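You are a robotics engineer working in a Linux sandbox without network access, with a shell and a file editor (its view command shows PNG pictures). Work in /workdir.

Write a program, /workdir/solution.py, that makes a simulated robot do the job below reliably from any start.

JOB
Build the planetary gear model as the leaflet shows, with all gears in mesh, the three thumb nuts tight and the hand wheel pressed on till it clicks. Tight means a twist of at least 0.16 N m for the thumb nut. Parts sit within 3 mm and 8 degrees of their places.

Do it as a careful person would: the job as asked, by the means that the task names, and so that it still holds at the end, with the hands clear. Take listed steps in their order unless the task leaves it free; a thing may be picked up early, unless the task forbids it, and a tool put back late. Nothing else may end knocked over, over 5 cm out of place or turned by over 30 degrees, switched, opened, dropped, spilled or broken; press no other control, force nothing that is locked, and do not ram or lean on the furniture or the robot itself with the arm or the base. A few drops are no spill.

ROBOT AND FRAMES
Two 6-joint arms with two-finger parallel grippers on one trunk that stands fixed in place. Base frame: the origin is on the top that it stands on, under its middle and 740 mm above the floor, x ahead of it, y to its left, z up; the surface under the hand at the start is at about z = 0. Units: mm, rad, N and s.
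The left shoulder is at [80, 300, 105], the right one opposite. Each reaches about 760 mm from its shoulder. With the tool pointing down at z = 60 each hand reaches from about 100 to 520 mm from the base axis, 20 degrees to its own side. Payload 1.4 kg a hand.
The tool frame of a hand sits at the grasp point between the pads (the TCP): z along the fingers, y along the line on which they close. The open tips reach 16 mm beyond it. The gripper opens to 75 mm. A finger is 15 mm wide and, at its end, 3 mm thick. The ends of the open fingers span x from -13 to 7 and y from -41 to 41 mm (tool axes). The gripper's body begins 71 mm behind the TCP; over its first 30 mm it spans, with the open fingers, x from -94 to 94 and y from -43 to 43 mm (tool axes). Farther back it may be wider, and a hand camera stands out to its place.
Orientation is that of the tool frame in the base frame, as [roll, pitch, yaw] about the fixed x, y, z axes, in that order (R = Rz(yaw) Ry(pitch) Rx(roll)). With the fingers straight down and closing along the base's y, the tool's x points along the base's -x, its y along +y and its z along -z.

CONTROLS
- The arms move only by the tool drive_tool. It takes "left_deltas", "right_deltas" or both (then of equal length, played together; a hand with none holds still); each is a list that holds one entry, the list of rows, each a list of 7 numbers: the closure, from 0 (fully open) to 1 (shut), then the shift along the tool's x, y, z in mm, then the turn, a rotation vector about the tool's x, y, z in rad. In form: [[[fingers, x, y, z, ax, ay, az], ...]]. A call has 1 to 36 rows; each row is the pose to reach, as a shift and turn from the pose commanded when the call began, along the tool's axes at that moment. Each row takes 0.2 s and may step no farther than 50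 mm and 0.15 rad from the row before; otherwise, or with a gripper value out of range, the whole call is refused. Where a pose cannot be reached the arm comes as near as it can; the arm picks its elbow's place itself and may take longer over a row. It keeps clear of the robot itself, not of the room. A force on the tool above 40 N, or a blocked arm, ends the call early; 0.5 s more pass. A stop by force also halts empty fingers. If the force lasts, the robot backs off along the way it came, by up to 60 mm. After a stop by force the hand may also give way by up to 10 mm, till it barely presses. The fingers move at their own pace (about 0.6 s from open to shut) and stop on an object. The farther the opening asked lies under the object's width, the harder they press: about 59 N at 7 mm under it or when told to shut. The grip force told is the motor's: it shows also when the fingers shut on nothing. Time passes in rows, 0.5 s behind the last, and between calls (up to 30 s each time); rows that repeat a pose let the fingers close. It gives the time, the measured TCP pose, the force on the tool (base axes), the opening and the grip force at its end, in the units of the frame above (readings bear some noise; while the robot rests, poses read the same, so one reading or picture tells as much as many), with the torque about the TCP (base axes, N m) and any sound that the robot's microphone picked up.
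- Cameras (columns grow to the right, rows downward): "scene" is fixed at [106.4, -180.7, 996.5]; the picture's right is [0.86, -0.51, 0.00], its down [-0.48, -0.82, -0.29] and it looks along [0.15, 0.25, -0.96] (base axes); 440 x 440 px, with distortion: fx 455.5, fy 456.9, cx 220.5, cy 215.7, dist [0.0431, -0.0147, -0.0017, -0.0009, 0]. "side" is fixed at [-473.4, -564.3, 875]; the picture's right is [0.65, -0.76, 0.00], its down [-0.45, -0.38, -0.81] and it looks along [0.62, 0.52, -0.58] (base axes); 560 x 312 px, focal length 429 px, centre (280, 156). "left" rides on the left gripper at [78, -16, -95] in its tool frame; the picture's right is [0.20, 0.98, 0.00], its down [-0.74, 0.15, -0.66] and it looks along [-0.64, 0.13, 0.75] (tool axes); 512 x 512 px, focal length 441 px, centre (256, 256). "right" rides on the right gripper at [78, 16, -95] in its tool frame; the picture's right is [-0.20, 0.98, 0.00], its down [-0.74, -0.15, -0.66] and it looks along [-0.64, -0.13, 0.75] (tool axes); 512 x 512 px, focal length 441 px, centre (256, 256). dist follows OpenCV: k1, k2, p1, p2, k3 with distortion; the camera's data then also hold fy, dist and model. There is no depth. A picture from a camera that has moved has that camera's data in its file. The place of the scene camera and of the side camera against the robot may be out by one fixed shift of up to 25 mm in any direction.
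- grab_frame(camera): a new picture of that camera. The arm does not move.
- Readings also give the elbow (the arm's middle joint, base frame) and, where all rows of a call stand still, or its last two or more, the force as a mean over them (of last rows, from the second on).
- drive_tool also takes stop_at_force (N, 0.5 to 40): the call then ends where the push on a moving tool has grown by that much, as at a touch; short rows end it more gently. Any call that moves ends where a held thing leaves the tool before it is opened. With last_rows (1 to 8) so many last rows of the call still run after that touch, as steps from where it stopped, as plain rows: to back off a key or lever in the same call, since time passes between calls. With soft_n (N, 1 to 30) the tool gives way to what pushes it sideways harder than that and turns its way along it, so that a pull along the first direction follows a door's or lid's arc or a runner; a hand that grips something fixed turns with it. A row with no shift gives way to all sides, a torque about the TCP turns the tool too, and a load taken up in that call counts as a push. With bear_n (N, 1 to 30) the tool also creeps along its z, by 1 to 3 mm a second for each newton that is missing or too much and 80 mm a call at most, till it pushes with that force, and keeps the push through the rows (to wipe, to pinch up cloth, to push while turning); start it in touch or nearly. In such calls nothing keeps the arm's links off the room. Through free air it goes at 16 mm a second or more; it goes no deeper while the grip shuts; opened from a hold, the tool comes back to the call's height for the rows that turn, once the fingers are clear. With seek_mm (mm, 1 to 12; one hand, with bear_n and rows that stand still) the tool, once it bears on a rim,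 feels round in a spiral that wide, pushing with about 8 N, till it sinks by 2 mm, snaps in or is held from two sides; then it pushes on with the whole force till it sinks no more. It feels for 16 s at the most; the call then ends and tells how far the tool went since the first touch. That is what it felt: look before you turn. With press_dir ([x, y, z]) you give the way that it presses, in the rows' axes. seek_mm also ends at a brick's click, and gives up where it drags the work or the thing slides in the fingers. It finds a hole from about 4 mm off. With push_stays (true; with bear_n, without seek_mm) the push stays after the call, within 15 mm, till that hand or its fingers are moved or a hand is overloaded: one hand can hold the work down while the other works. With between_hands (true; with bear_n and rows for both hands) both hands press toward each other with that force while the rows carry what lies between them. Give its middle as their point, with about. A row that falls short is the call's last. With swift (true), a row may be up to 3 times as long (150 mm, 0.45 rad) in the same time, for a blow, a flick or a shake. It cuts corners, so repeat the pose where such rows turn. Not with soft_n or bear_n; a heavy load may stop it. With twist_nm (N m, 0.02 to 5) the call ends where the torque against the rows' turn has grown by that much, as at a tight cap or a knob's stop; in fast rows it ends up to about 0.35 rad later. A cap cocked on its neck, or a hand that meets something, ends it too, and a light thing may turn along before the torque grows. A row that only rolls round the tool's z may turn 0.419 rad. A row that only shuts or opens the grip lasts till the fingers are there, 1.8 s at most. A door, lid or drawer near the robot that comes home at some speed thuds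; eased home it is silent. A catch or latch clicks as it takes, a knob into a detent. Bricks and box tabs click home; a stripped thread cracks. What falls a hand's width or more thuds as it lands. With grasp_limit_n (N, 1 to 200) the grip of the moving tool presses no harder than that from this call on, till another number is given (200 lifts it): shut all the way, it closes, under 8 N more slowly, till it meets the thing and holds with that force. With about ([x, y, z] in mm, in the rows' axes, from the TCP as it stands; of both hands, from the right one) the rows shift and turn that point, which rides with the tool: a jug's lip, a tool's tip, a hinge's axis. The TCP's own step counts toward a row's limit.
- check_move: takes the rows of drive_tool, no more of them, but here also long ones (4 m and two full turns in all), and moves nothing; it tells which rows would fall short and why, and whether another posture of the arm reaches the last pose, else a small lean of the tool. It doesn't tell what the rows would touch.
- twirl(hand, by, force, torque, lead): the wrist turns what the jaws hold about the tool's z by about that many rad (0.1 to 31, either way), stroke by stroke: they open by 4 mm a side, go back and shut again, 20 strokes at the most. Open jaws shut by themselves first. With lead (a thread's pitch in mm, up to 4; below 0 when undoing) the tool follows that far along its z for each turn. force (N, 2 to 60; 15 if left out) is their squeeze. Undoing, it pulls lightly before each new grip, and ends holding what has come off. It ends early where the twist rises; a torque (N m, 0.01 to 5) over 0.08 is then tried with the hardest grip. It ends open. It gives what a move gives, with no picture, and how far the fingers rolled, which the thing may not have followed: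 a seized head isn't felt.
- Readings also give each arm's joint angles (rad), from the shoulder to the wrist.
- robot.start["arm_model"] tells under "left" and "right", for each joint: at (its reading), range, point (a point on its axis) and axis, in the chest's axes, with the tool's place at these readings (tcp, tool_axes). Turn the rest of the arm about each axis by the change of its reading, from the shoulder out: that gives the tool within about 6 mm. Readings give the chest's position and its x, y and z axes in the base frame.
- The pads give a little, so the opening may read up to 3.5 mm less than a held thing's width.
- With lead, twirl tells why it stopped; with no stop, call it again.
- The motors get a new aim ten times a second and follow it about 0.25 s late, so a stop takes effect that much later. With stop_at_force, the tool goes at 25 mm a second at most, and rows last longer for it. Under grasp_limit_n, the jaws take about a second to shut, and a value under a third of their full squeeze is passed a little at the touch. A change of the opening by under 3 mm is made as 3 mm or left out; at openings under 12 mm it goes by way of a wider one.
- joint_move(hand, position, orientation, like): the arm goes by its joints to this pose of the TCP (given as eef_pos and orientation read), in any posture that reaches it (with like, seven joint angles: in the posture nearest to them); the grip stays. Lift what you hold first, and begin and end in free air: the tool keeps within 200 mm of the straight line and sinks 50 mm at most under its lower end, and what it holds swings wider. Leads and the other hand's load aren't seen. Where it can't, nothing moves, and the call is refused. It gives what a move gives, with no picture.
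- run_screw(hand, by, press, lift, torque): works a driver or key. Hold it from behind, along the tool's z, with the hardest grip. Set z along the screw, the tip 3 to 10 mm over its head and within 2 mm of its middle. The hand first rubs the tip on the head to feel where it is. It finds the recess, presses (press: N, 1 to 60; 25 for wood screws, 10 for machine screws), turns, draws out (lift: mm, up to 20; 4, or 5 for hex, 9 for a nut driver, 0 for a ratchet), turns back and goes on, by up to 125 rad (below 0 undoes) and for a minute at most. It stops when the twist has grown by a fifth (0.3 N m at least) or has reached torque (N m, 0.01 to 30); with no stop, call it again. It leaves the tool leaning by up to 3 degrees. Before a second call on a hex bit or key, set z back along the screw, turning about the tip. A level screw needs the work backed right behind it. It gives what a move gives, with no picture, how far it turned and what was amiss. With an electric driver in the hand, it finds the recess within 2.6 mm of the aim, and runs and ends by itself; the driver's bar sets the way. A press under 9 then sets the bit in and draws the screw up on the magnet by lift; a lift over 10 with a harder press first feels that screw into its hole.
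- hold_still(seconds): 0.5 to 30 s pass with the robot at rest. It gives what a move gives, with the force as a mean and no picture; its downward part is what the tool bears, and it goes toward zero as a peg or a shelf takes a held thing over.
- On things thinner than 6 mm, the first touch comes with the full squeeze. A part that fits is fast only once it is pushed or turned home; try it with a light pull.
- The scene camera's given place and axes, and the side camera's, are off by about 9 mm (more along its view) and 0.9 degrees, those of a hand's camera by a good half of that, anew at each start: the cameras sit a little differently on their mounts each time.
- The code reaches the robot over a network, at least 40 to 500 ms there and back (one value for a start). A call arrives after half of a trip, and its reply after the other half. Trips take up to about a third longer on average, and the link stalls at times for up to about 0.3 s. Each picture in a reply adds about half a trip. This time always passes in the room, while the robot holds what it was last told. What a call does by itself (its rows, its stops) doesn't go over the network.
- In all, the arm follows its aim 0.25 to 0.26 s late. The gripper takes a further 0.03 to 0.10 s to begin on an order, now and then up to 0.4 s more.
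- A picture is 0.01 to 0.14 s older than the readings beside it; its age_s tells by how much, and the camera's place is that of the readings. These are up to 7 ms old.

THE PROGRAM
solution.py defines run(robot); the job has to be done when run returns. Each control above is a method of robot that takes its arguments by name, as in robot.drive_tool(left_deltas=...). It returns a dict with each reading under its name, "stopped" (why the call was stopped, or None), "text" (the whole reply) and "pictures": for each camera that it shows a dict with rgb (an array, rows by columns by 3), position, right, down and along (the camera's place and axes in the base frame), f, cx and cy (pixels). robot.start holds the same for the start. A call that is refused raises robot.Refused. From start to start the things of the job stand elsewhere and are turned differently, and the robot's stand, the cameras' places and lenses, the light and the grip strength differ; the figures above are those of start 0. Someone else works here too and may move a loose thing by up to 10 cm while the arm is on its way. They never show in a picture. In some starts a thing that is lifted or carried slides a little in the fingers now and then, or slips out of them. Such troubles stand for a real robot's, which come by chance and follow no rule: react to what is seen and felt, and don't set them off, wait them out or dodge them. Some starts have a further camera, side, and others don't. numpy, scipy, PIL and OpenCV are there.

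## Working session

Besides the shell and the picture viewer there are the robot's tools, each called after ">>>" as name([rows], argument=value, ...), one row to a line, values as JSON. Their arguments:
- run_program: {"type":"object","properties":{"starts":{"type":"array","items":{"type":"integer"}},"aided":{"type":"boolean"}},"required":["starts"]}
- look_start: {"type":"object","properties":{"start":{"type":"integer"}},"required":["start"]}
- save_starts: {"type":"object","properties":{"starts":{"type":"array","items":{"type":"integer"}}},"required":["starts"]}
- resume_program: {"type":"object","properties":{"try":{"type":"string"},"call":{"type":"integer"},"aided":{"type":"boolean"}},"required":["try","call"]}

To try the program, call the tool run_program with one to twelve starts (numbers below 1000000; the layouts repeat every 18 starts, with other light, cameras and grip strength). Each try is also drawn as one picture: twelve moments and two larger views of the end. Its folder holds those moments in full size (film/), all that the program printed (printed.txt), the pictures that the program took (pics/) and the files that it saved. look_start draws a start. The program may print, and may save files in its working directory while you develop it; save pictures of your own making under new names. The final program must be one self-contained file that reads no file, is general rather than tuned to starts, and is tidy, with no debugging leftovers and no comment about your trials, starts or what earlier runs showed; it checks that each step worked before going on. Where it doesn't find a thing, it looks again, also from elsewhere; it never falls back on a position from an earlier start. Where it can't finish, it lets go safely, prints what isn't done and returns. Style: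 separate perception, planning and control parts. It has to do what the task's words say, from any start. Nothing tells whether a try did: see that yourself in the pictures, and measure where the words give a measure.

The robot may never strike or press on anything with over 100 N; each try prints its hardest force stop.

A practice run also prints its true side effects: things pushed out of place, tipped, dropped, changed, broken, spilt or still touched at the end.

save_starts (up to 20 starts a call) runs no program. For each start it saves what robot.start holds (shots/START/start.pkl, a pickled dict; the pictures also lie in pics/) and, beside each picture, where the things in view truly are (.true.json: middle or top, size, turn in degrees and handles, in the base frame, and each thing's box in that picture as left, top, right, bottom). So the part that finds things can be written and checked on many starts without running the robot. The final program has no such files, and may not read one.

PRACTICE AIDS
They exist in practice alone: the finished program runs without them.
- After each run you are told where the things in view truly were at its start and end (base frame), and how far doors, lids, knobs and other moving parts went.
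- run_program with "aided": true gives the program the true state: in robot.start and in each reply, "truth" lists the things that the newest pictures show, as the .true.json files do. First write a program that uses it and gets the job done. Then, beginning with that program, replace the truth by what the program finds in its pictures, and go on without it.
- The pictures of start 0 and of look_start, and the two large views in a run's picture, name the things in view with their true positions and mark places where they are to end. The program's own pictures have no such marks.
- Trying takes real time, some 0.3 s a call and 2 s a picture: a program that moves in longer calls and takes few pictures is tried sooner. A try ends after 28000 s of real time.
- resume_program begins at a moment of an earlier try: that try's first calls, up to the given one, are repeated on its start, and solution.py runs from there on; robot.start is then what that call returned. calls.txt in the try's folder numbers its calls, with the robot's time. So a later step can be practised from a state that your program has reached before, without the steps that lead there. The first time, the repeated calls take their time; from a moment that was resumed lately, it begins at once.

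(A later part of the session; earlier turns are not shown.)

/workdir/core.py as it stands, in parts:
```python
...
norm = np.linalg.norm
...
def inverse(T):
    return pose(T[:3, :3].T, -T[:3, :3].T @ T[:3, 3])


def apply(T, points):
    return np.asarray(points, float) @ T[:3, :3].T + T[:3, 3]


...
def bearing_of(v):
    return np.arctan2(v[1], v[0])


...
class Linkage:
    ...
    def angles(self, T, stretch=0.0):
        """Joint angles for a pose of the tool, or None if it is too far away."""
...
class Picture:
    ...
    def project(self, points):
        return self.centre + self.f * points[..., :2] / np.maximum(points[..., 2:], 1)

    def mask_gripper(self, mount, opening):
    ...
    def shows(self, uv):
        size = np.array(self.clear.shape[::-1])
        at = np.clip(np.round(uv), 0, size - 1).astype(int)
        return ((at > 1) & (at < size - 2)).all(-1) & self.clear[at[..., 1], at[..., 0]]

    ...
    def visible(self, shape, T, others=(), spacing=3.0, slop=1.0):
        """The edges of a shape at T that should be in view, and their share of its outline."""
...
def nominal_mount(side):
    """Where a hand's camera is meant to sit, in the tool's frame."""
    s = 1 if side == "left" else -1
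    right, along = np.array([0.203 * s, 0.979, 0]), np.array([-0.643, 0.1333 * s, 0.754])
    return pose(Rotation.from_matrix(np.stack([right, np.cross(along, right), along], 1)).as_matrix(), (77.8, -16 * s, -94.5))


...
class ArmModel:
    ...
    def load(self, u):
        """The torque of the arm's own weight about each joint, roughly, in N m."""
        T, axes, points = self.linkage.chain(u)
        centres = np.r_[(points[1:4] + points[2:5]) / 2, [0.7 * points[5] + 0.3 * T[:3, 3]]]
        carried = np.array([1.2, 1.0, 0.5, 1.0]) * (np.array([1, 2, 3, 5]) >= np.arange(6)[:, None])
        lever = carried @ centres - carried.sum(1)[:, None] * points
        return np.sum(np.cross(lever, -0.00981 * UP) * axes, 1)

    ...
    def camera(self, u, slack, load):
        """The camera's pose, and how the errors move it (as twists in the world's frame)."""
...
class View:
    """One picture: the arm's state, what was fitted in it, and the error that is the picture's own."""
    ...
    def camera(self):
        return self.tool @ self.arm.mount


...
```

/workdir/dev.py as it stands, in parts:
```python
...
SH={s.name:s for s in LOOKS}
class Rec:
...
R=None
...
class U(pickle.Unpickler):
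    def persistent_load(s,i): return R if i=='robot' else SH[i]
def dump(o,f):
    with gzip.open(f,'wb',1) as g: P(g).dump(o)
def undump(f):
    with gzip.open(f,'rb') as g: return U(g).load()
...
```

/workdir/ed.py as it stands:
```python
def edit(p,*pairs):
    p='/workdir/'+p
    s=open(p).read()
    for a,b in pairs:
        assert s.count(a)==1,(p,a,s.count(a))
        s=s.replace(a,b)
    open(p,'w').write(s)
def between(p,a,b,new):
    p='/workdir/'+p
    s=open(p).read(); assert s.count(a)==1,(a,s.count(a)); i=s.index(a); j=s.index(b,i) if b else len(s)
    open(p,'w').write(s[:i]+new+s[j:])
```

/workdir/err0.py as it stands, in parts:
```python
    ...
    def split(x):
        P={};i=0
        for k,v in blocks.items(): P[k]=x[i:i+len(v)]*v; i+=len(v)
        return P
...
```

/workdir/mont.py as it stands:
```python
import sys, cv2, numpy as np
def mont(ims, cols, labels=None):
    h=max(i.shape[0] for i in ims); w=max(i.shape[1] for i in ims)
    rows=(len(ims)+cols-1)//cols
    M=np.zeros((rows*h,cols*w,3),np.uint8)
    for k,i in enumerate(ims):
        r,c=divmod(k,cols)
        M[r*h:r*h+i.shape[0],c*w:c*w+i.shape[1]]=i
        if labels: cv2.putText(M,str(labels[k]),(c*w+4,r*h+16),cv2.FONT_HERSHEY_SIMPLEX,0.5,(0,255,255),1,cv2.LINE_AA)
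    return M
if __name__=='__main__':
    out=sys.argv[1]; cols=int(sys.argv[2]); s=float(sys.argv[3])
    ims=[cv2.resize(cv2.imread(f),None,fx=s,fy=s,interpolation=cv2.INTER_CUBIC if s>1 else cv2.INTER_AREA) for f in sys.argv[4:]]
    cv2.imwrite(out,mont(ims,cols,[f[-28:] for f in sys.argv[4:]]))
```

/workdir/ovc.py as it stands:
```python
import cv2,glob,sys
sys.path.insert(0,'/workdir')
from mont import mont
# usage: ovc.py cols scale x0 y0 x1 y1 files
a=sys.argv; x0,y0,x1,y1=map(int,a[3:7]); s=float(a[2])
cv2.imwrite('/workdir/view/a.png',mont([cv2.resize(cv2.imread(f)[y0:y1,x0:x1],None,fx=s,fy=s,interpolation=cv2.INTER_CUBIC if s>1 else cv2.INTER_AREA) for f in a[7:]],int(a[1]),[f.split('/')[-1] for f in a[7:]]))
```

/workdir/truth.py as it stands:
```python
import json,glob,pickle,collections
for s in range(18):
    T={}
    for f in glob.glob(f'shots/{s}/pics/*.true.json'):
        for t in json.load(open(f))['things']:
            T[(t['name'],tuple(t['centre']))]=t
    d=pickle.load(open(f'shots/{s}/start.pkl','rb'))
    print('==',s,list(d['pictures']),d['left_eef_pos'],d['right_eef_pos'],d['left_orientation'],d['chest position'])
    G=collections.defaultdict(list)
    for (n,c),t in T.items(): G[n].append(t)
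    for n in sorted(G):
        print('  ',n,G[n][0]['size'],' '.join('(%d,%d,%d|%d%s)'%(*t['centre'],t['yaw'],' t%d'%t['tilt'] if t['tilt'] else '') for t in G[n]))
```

```bash
cd /workdir && grep -v "  move\|\] look\|  grip" runs/034_start36/log.txt | cut -c1-260 | sed -n '1,12p;/===== hand wheel/,$p' | head -90
```

```text
[1] TEXT drive_tool ["right joints allow a turn about the tool's z of: [2.269, -2.269]"] ['stopped', 'text', 'time', "right joints allow a turn about the tool's z of", 'pictures']
[2] TEXT drive_tool ["left joints allow a turn about the tool's z of: [2.094, -2.094]"] ['stopped', 'text', 'time', "left joints allow a turn about the tool's z of", 'pictures']
[3] TEXT grab_frame ['taken'] ['stopped', 'text', 'taken', 'pictures']
[84] confirm bearing(335,-65,14.0 t0|0.40/7) sleeve(394,-65,5.9 t0|0.36/3) planet (286,422,6.1 t0|0.46/3) thumb n(509,-237,0.0 t0|0.26/2) thumb n(454,-124,4.8 t1|0.13/2) sleeve(394,-125,5.9 t0|0.29/2) sun gea(220,370,2.3 t10|0.39/2) bearing(335,-125,14.7 t1|0.
[124] search () ['thumb nut', 'hand wheel']
[152] confirm thumb n(316,-233,3.8 t32|0.01/1)
[177] base (325.04 148.19 25.20 | -0.1 0.3 7.5) bench [  3.12 414.37  91.8 ] 3.0 lacking ['hand wheel'] bearing(334,-6,13.6 t0|1.20/20) bearing(334,-66,14.0 t0|1.08/19) bearing(335,-126,14.2 t0|1.19/15) bridge(410,307,19.7 t0|2.23/11) planet (285,421,6.1 t0|1.
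[177] ===== spacer on the centre pin  t=261 cpu=80 real=358 mem=416
[177] take left spacer(276,-6,5.9 t0|2.98/17) cost 1.5  tilt 0.00
[188]  held 0.59 seen 0.60 (0.58 -0.50 0.33 | 0.8 0.5 -0.0) part in base (0.35 1.07 67.26 | 0.9 1.3 59.9)
[191]  held 0.46 seen 0.60 (0.54 -0.52 0.34 | 0.6 0.3 0.0) part in base (0.67 0.70 31.48 | -0.2 -0.3 60.1)
[193]  held 0.45 seen 0.60 (0.57 -0.49 0.33 | 0.7 0.4 0.0) part in base (0.30 0.87 31.06 | 0.3 0.0 60.1)
[231] ===== hand wheel  t=321 cpu=84 real=441 mem=416
[231] TROUBLE ('no hand wheel is to be seen',) <- build advance bring choose
hand wheel: no hand wheel is to be seen
[231] ##### recover hand wheel None t=321 cpu=84 real=441 mem=416
[237]  ONPIN hand wheel None 0.06 seen 1.00
[239]  ONPIN hand wheel None 0.12 seen 1.00
[241]  ONPIN hand wheel None 0.17 seen 1.00
[241] search (None, (0.0, 0.8, -0.8)) ['hand wheel']
[328] confirm hand wh(369,-243,1.3 t16|0.00/1)
[393] ##### recovered bearing(334,-6,13.7 t0|2.16/33) bearing(335,-66,13.9 t0|2.02/32) bearing(335,-125,14.2 t0|2.04/27) bridge(410,308,19.6 t0|4.66/22) planet (285,421,6.0 t0|3.26/18) planet (286,527,4.5 t12|3.53/18) planet (286,349,6.0 t0|3.06/15) ring ge(41
[393] ===== hand wheel  t=569 cpu=106 real=684 mem=416
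[393] TROUBLE ('no hand wheel is to be seen',) <- build advance bring choose
hand wheel: no hand wheel is to be seen
[393] ##### recover hand wheel None t=569 cpu=106 real=684 mem=416
[399]  ONPIN hand wheel None 0.08 seen 1.00
[401]  ONPIN hand wheel None 0.11 seen 1.00
[403]  ONPIN hand wheel None 0.19 seen 1.00
[403] search (None, (0.0, 0.8, -0.8)) ['hand wheel']
[480] confirm hand wh(368,-242,1.6 t17|0.01/1)
[545] ##### recovered bearing(334,-6,13.7 t0|2.88/45) bearing(334,-66,13.9 t0|2.51/43) bearing(335,-125,14.2 t0|2.51/37) bridge(410,307,19.5 t0|6.74/31) planet (285,421,6.1 t0|4.70/25) planet (286,527,4.5 t12|4.84/25) planet (286,349,6.1 t0|3.76/19) ring ge(41
[545] ===== hand wheel  t=804 cpu=127 real=914 mem=416
[545] TROUBLE ('no hand wheel is to be seen',) <- build advance bring choose
hand wheel: no hand wheel is to be seen
[545] ##### recover hand wheel None t=804 cpu=127 real=914 mem=416
[551]  ONPIN hand wheel None 0.09 seen 1.00
[553]  ONPIN hand wheel None 0.11 seen 1.00
[555]  ONPIN hand wheel None 0.17 seen 1.00
[555] search (None, (0.0, 0.8, -0.8)) ['hand wheel']
[694] ##### recovered bearing(334,-6,13.7 t0|3.62/57) bearing(334,-66,13.9 t0|3.05/54) bearing(335,-125,14.3 t0|2.98/47) bridge(410,307,19.4 t0|8.83/40) planet (286,421,6.1 t0|5.89/31) planet (286,527,4.5 t12|6.14/32) planet (286,349,6.1 t0|4.44/23) ring ge(41
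[694] ===== hand wheel  t=1036 cpu=147 real=1150 mem=416
[694] TROUBLE ('no hand wheel is to be seen',) <- build advance bring choose
hand wheel: no hand wheel is to be seen
[694] ##### recover hand wheel None t=1036 cpu=147 real=1150 mem=416
[700]  ONPIN hand wheel None 0.09 seen 1.00
[702]  ONPIN hand wheel None 0.11 seen 1.00
[704]  ONPIN hand wheel None 0.17 seen 1.00
[704] search (None, (0.0, 0.8, -0.8)) ['hand wheel']
[723] confirm hand wh(377,-246,4.6 t39|0.03/1)
[743] confirm hand wh(371,-246,1.3 t19|0.01/1)
[851] ##### recovered bearing(334,-6,13.7 t0|4.19/69) bearing(334,-66,13.9 t0|3.55/65) bearing(334,-125,14.3 t0|3.50/57) bridge(410,307,19.4 t0|10.88/49) planet (286,421,6.1 t0|7.09/37) planet (286,527,4.5 t12|7.43/39) planet (286,349,6.1 t0|5.14/27) ring ge(4
[851] ===== hand wheel  t=1281 cpu=168 real=1392 mem=416
[851] TROUBLE ('no hand wheel is to be seen',) <- build advance bring choose
hand wheel: no hand wheel is to be seen
[851] ##### recover hand wheel None t=1281 cpu=168 real=1392 mem=416
[857]  ONPIN hand wheel None 0.09 seen 1.00
[859]  ONPIN hand wheel None 0.12 seen 1.00
[861]  ONPIN hand wheel None 0.19 seen 1.00
[861] search (None, (0.0, 0.8, -0.8)) ['hand wheel']
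[880] confirm hand wh(376,-246,4.3 t37|0.01/1)
[1002] ##### recovered bearing(334,-6,13.7 t0|4.90/81) bearing(334,-66,13.9 t0|3.97/76) bearing(334,-125,14.3 t0|3.94/67) bridge(410,307,19.3 t0|13.00/58) planet (286,421,6.1 t0|8.28/43) planet (286,527,4.5 t12|8.71/46) planet (286,349,6.1 t0|5.83/31) ring ge(
[1002] ===== hand wheel  t=1516 cpu=188 real=1611 mem=416
[1002] TROUBLE ('no hand wheel is to be seen',) <- build advance bring choose
hand wheel: no hand wheel is to be seen
[1002] ##### recover hand wheel None t=1516 cpu=189 real=1611 mem=416
[1008]  ONPIN hand wheel None 0.07 seen 1.00
[1010]  ONPIN hand wheel None 0.12 seen 1.00
[1012]  ONPIN hand wheel None 0.20 seen 1.00
[1012] search (None, (0.0, 0.8, -0.8)) ['hand wheel']
[1047] confirm hand wh(370,-247,1.0 t19|0.03/1)
[1153] ##### recovered bearing(334,-6,13.7 t0|5.71/93) bearing(334,-65,13.9 t0|4.48/88) bearing(334,-125,14.3 t0|4.40/77) bridge(410,307,19.3 t0|15.07/67) planet (286,421,6.1 t0|9.77/50) planet (286,527,4.5 t12|9.99/53) planet (286,349,6.1 t0|6.51/35) ring ge(
[1153] ===== hand wheel  t=1753 cpu=210 real=1832 mem=416
[1153] TROUBLE ('no hand wheel is to be seen',) <- build advance bring choose
hand wheel: no hand wheel is to be seen
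[1153] ##### recover hand wheel None t=1753 cpu=210 real=1832 mem=416
[1159]  ONPIN hand wheel None 0.07 seen 1.00
[1161]  ONPIN hand wheel None 0.11 seen 1.00
[1163]  ONPIN hand wheel None 0.18 seen 1.00
[1163] search (None, (0.0, 0.8, -0.8)) ['hand wheel']
[1300] ##### recovered bearing(334,-6,13.7 t0|6.48/105) bearing(334,-65,13.9 t0|4.93/99) bearing(334,-125,14.3 t0|4.86/87) bridge(410,307,19.2 t0|17.19/76) planet (286,421,6.1 t0|11.24/57) planet (287,527,4.4 t12|11.36/60) planet (286,349,6.1 t0|7.21/39) ring 
[1300] ===== hand wheel  t=1985 cpu=232 real=2059 mem=416
[1300] TROUBLE ('no hand wheel is to be seen',) <- build advance bring choose
hand wheel: no hand wheel is to be seen
[1300] ##### recover hand wheel None t=1985 cpu=232 real=2059 mem=416
[1306]  ONPIN hand wheel None 0.08 seen 1.00
[1308]  ONPIN hand wheel None 0.12 seen 1.00
[1310]  ONPIN hand wheel None 0.17 seen 1.00
[1310] search (None, (0.0, 0.8, -0.8)) ['hand wheel']
[1345] confirm hand wh(369,-248,1.7 t18|0.02/1)
```

```bash
cd /workdir && python3 truth.py | awk '/^== 0 /,/^== 1 /' | cut -c1-200; ls runs/034_start36/ov | awk -F_ '$1>=322 && $1<=334'; python3 ovc.py 2 0.6 0 0 1024 1024 $(ls runs/034_start36/ov/* | awk -F'[/_]' '$5>=326 && $5<=334' | head -4)
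```

```text
== 0 ['scene', 'right', 'left', 'side'] [399.6, 297.1, 121.0] [398.6, -298.2, 131.4] [-3.137, 0.007, -3.138] [0.2, -0.0, 105.0]
   gear bridge [84.0, 73.0, 6.0] (425,307,23|-90)
   gear spacer [18.0, 18.0, 8.0] (280,-5,10|-90) (280,-65,10|-90) (280,-125,10|-90) (280,-185,10|-90)
   pillar sleeve [13.0, 13.0, 18.0] (396,-5,15|-90) (396,-65,15|-90) (396,-125,15|-90)
   planet bearing [22.0, 22.0, 7.0] (338,-5,18|-90) (338,-65,18|-90) (338,-125,18|-90)
   planet gear [41.0, 41.0, 12.0] (292,421,12|-90) (292,349,12|-90)
   ring gear [132.0, 132.0, 20.0] (420,443,16|-90)
   slate gear base [150.0, 150.0, 76.0] (330,148,38|-83)
   sun gear [41.0, 41.0, 46.0] (220,368,26|-123 t9)
== 1 ['scene', 'right', 'left', 'side'] [398.8, 297.1, 131.4] [399.1, -297.7, 130.8] [-3.137, 0.005, -3.14] [0.0, 0.0, 104.9]
0323_look.jpg
0325_look.jpg
0328_look.jpg
0330_look.jpg
0332_look.jpg
0334_look.jpg
```

View /workdir/view/a.png

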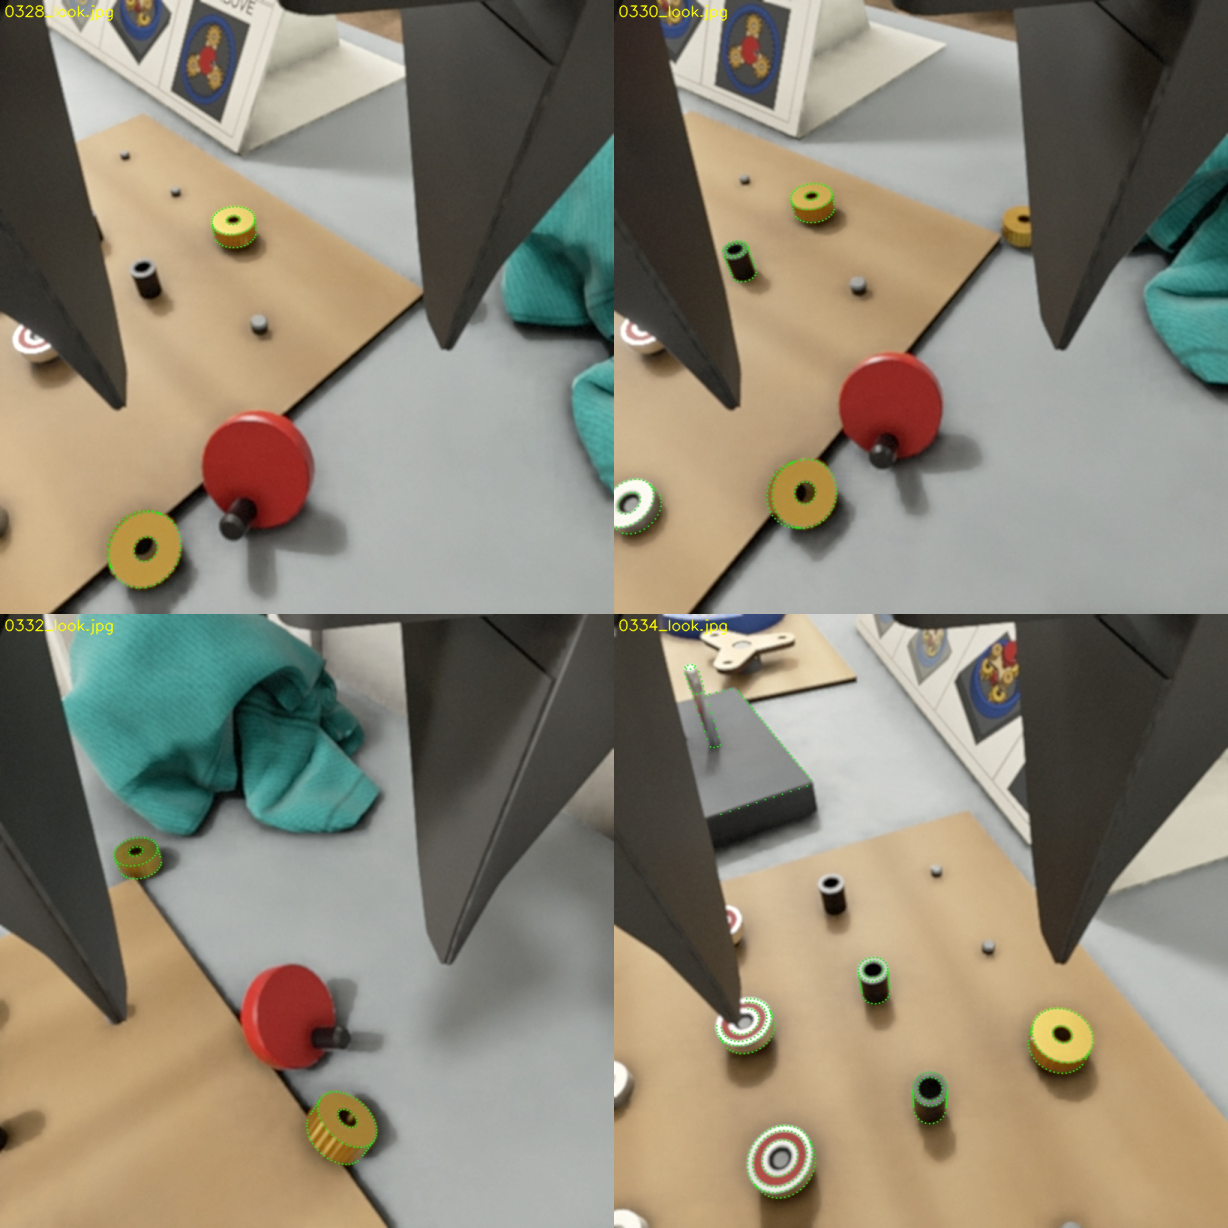

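```bash
cd /workdir && python3 truth.py | grep -E "^==| t[0-9]" | sed -E 's/^(== [0-9]+).*/\1/' | python3 -c "
import sys,re
for l in sys.stdin:
    if l.startswith('=='): print();print(l.strip(),end=': ')
    else: print(l.split('[')[0].strip(),re.findall(r'\([^()]* t\d+\)',l),end='; ')
"; echo; python3 truth.py | grep -E "^==|wheel|nut" | sed -E 's/^(== [0-9]+).*/\1/' | cut -c1-150 | tr '\n' ' ' | sed 's/== /\n/g'
```

```text
== 0: sun gear ['(220,368,26|-123 t9)']; 
== 1: 
== 2: 
== 3: 
== 4: 
== 5: 
== 6: 
== 7: 
== 8: 
== 9: 
== 10: sun gear ['(224,407,26|-46 t11)']; 
== 11: 
== 12: gear spacer ['(428,-185,8|100 t30)']; planet gear ['(262,572,12|4 t17)']; 
== 13: 
== 14: planet gear ['(296,324,11|-118 t15)']; 
== 15: 
== 16: 
== 17: 

0 
1 
2 
3 
4 
5 
6 
7 
8 
9 
10 
11 
12 
13 
14 
15 
16 
17 
```

```bash
cd /workdir && cat mont.py; ls shots/0/pics; ls runs/034_start36/pics | head -5; ls runs/034_start36/pics | wc -l; cat runs/034_start36/pics/$(ls runs/034_start36/pics | grep json | head -1); ls runs/034_start36/state*; grep "\] base" runs/034_start36/log.txt
```

```text
import sys, cv2, numpy as np
def mont(ims, cols, labels=None):
    h=max(i.shape[0] for i in ims); w=max(i.shape[1] for i in ims)
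    rows=(len(ims)+cols-1)//cols
    M=np.zeros((rows*h,cols*w,3),np.uint8)
    for k,i in enumerate(ims):
        r,c=divmod(k,cols)
        M[r*h:r*h+i.shape[0],c*w:c*w+i.shape[1]]=i
        if labels: cv2.putText(M,str(labels[k]),(c*w+4,r*h+16),cv2.FONT_HERSHEY_SIMPLEX,0.5,(0,255,255),1,cv2.LINE_AA)
    return M
if __name__=='__main__':
    out=sys.argv[1]; cols=int(sys.argv[2]); s=float(sys.argv[3])
    ims=[cv2.resize(cv2.imread(f),None,fx=s,fy=s,interpolation=cv2.INTER_CUBIC if s>1 else cv2.INTER_AREA) for f in sys.argv[4:]]
    cv2.imwrite(out,mont(ims,cols,[f[-28:] for f in sys.argv[4:]]))
000_left.json
000_left.png
000_left.true.json
000_right.json
000_right.png
000_right.true.json
000_scene.json
000_scene.png
000_scene.true.json
000_side.json
000_side.png
000_side.true.json
000_left.json
000_left.png
000_right.json
000_right.png
000_scene.json
1184
{"position": [321.0, 280.4, 215.0], "right": [-0.2046, 0.9788, -0.0074], "down": [0.7336, 0.1584, 0.6608], "along": [0.6479, 0.1298, -0.7505], "f": 441.0, "cx": 256.0, "cy": 256.0, "age_s": 0.055}runs/034_start36/state_1002.gz
runs/034_start36/state_1153.gz
runs/034_start36/state_1300.gz
runs/034_start36/state_1455.gz
runs/034_start36/state_1458.gz
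runs/034_start36/state_177.gz
runs/034_start36/state_197.gz
runs/034_start36/state_231.gz
runs/034_start36/state_393.gz
runs/034_start36/state_545.gz
runs/034_start36/state_694.gz
runs/034_start36/state_851.gz
[177] base (325.04 148.19 25.20 | -0.1 0.3 7.5) bench [  3.12 414.37  91.8 ] 3.0 lacking ['hand wheel'] bearing(334,-6,13.6 t0|1.20/20) bearing(334,-66,14.0 t0|1.08/19) bearing(335,-126,14.2 t0|1.19/15) bridge(410,307,19.7 t0|2.23/11) planet (285,421,6.1 t0|1.53/10) planet (286,527,4.5 t12|1.89/10) planet (286,349,6.1 t0|1.93/9) ring ge(413,444,5.7 t0|2.72/11) sleeve(392,-5,5.8 t0|1.23/17) sleeve(393,-66,6.0 t0|1.66/17) sleeve(393,-126,6.3 t0|1.80/18) spacer(276,-6,5.9 t0|2.98/17) spacer(277,-66,6.2 t0|2.48/15) spacer(277,-126,6.5 t0|2.24/12) spacer(277,-186,6.6 t0|1.84/10) sun gea(218,368,3.7 t9|0.73/7) thumb n(507,-238,-0.2 t0|1.35/11) thumb n(453,-125,5.2 t0|1.57/16) thumb n(317,-233,4.1 t32|0.30/4)
```

```bash
cd /workdir && cat > sc1.py <<'EOF'
import cv2,json,numpy as np,pickle,sys
from mont import mont
ims=[]
for s in range(18):
    d=pickle.load(open(f'shots/{s}/start.pkl','rb'))['pictures']['scene']
    b=[t for f in ('scene','left','right') for t in json.load(open(f'shots/{s}/pics/000_{f}.true.json'))['things'] if 'slate' in t['name']][0]['centre']
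    xs=np.arange(b[0]+260,b[0]-200,-1.5); ys=np.arange(b[1]-60,b[1]-520,-1.5)
    X,Y=np.meshgrid(xs,ys,indexing='ij'); P=np.dstack([X,Y,10+0*X])-d['position']
    z=P@d['along']; u=(P@d['right'])/z*d['f']+d['cx']; v=(P@d['down'])/z*d['f']+d['cy']
    ims.append(cv2.remap(d['rgb'][:,:,::-1],np.float32(u),np.float32(v),cv2.INTER_CUBIC))
cv2.imwrite('view/a.png',mont(ims,5,list(range(18))))
EOF
python3 sc1.py
```

```text
(no output)
```

View /workdir/view/a.png

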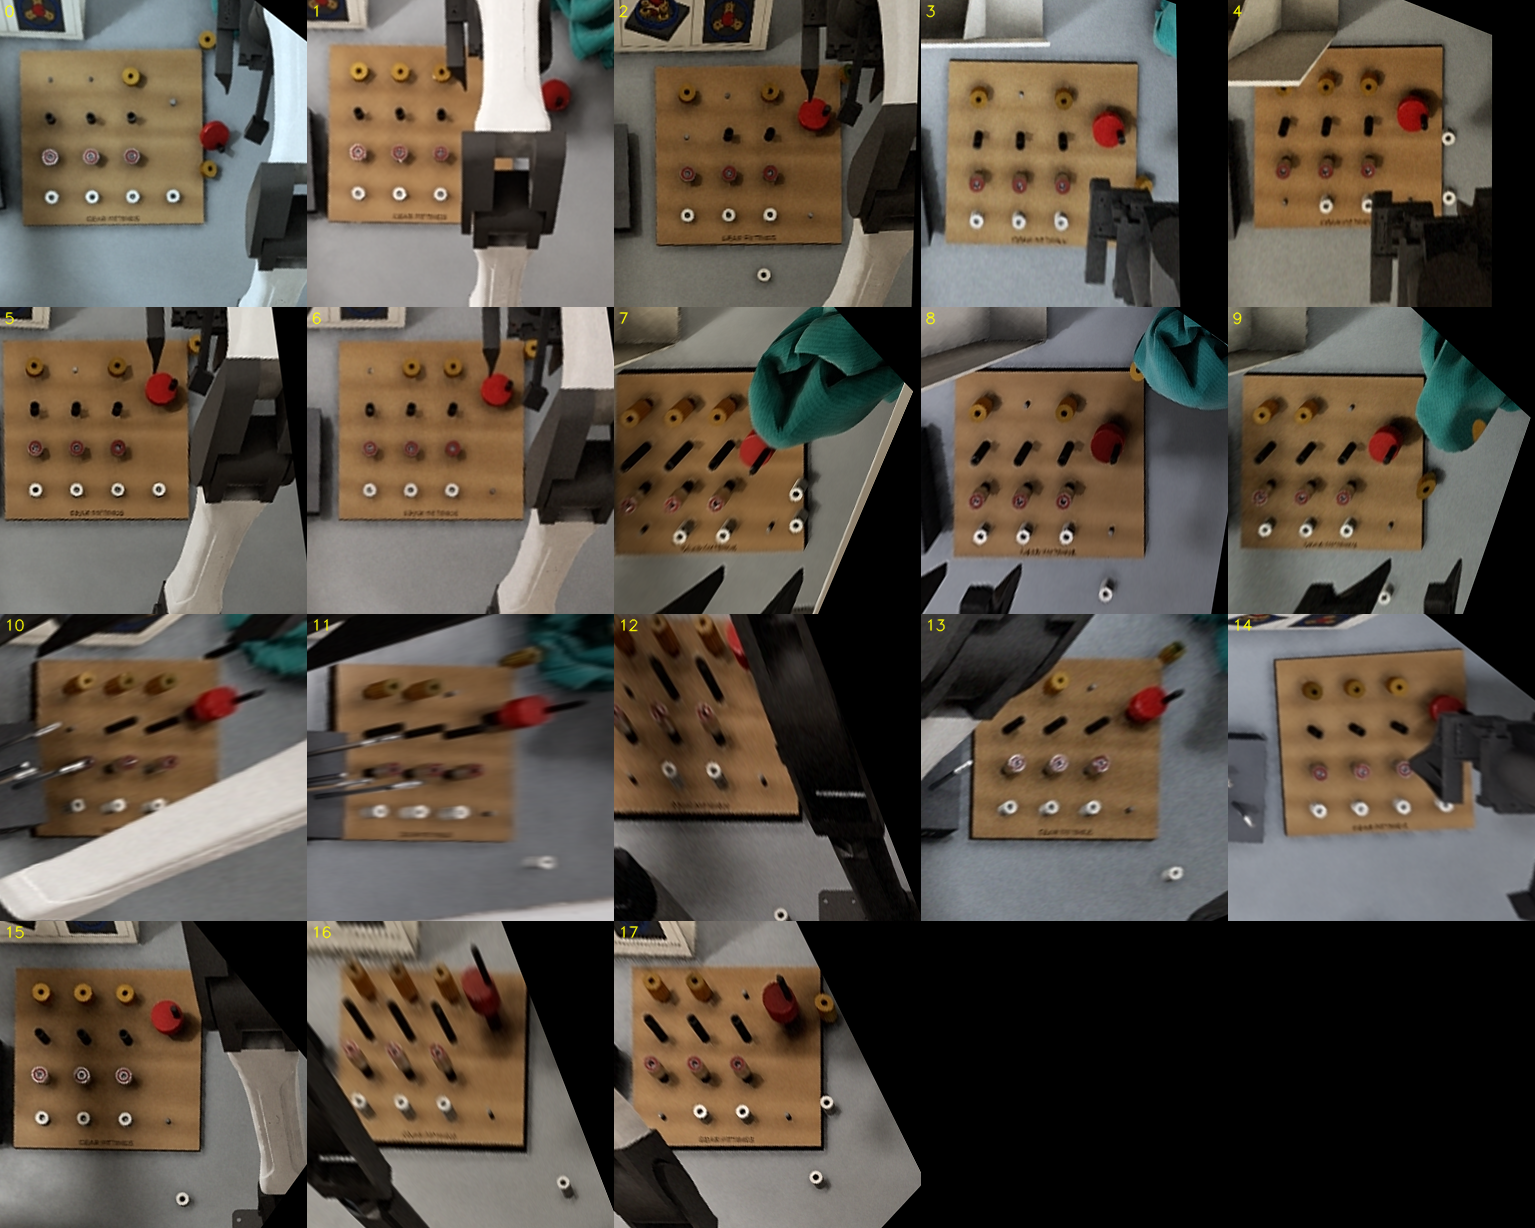

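```bash
cd /workdir && cat > off.py <<'EOF'
"""offline: views from a run's pictures"""
from dev import *
import dev,json
class FR: start={}; Refused=Exception
dev.R=Rec(FR())
def load(run,n): return undump(f'/workdir/runs/{run}/state_{n}.gz')
def frames(run,side=None):
    out=[]
    for f in glob.glob(f'/workdir/runs/{run}/pics/*.png'):
        n,s=os.path.basename(f)[:-4].split('_')
        if s in ('left','right') and side in (None,s): out.append((int(n),s,f))
    return sorted(out)
def view(job,f,opening=75):
    side=f[:-4].split('_')[-1]; h=job.hands[side=='right']
    fr={k:np.array(v) if isinstance(v,list) else v for k,v in json.load(open(f[:-3]+'json')).items()}; fr['rgb']=cv2.imread(f)[:,:,::-1].copy()
    p=Picture(fr,h.arm.balance); p.mask_gripper(h.arm.mount,opening)
    return View(h.arm,h.linkage.angles(p.reported@inverse(nominal_mount(side))),np.zeros(6),p)
def draw(v,items,s=2,box=None):
    pic=v.picture; im=cv2.resize((255*(pic.rgb[:,:,::-1]/255.)**.7).astype(np.uint8),None,fx=s,fy=s,interpolation=cv2.INTER_CUBIC)
    for shape,T,col in items:
        for p in pic.project(apply(T,pic.visible(shape,T,spacing=5)[0][:,:3])): cv2.circle(im,tuple((((p+.5)*s-.5)*16).astype(int)),12,col,-1,cv2.LINE_AA,4)
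    if box is not None:
        c=(pic.project(box[0])*s).astype(int); r=box[1]*s; im=np.pad(im,((r,r),(r,r),(0,0)))[max(c[1],0):c[1]+2*r,max(c[0],0):c[0]+2*r]
    return im[::-1,::-1].copy()
EOF
cat > o1.py <<'EOF'
from off import *
from mont import mont
job=load('034_start36',177); ims=[];lab=[]
P=np.array([345,-240,12.])
for n,s,f in frames('034_start36','right')[:260]:
    v=view(job,f)
    if v.u is None: continue
    q=apply(inverse(v.camera),P); uv=v.picture.project(q)
    d=(v.camera[:3,3]-P)
    if q[2]>0 and norm(q)<330 and v.picture.shows(uv[None])[0] and uv.min()>50 and uv.max()<460 and not any(norm(d-x)<50 for x,_ in lab):
        ims.append(cv2.resize(draw(v,[],2,(q,int(65*441/q[2]))),(380,380))); lab.append((d,'%d az%.0f'%(n,np.degrees(bearing_of(d)))))
cv2.imwrite('view/a.png',mont(ims[:12],4,[l for _,l in lab]))
EOF
python3 o1.py
```

```text
Traceback (most recent call last):
  File "/workdir/o1.py", line 3, in <module>
    job=load('034_start36',177); ims=[];lab=[]
  File "/workdir/off.py", line 6, in load
    def load(run,n): return undump(f'/workdir/runs/{run}/state_{n}.gz')
                            ~~~~~~^^^^^^^^^^^^^^^^^^^^^^^^^^^^^^^^^^^^^
  File "/workdir/dev.py", line 33, in undump
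    with gzip.open(f,'rb') as g: return U(g).load()
                                        ~~~~~~~~~^^
AttributeError: Can't get attribute 'Refused' on <module '__main__' from '/workdir/o1.py'>
```

View /workdir/view/a.png

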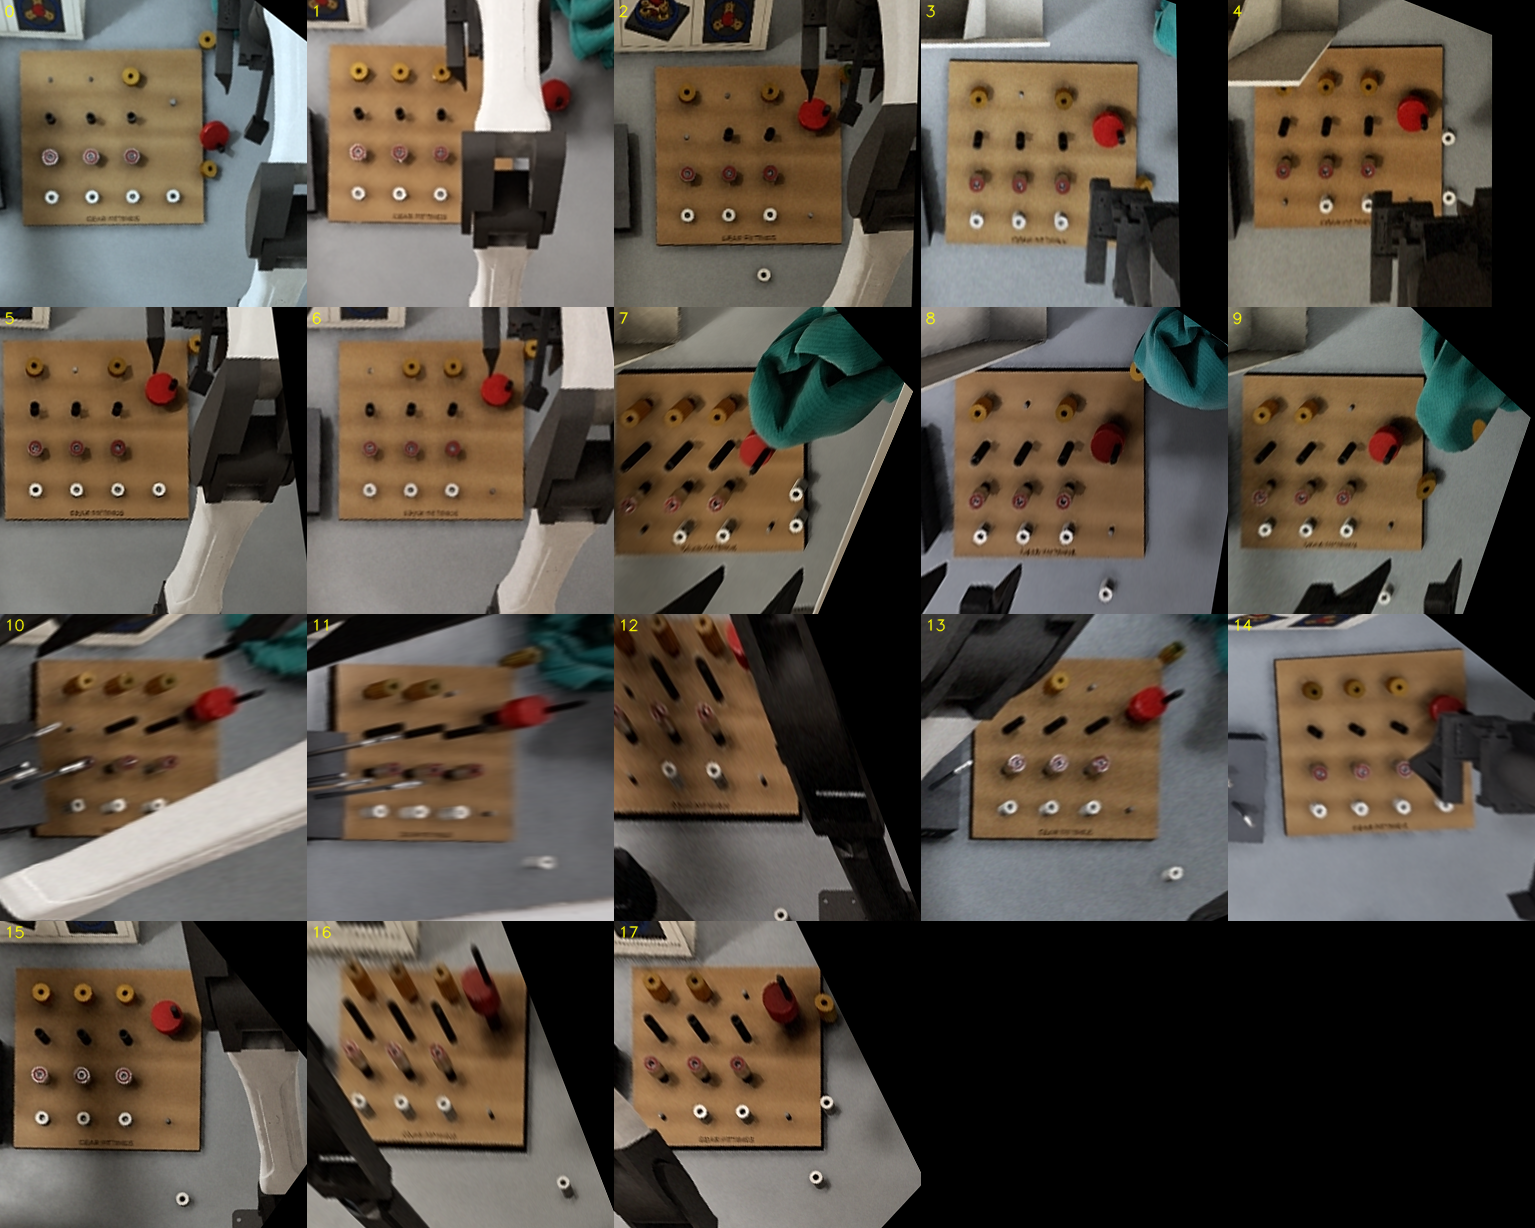

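```bash
cd /workdir && python3 - <<'EOF'
from ed import *
edit('dev.py',("    def persistent_load(s,i): return R if i=='robot' else SH[i]\n","    def persistent_load(s,i): return R if i=='robot' else SH[i]\n    def find_class(s,m,n): return R.Refused if n=='Refused' else super().find_class(m,n)\n"))
edit('off.py',("class FR: start={}; Refused=Exception","class Refused(Exception): pass\nclass FR: start={}; Refused=Refused"))
EOF
rm view/a.png; python3 o1.py && echo ok
```

```text
ok
```

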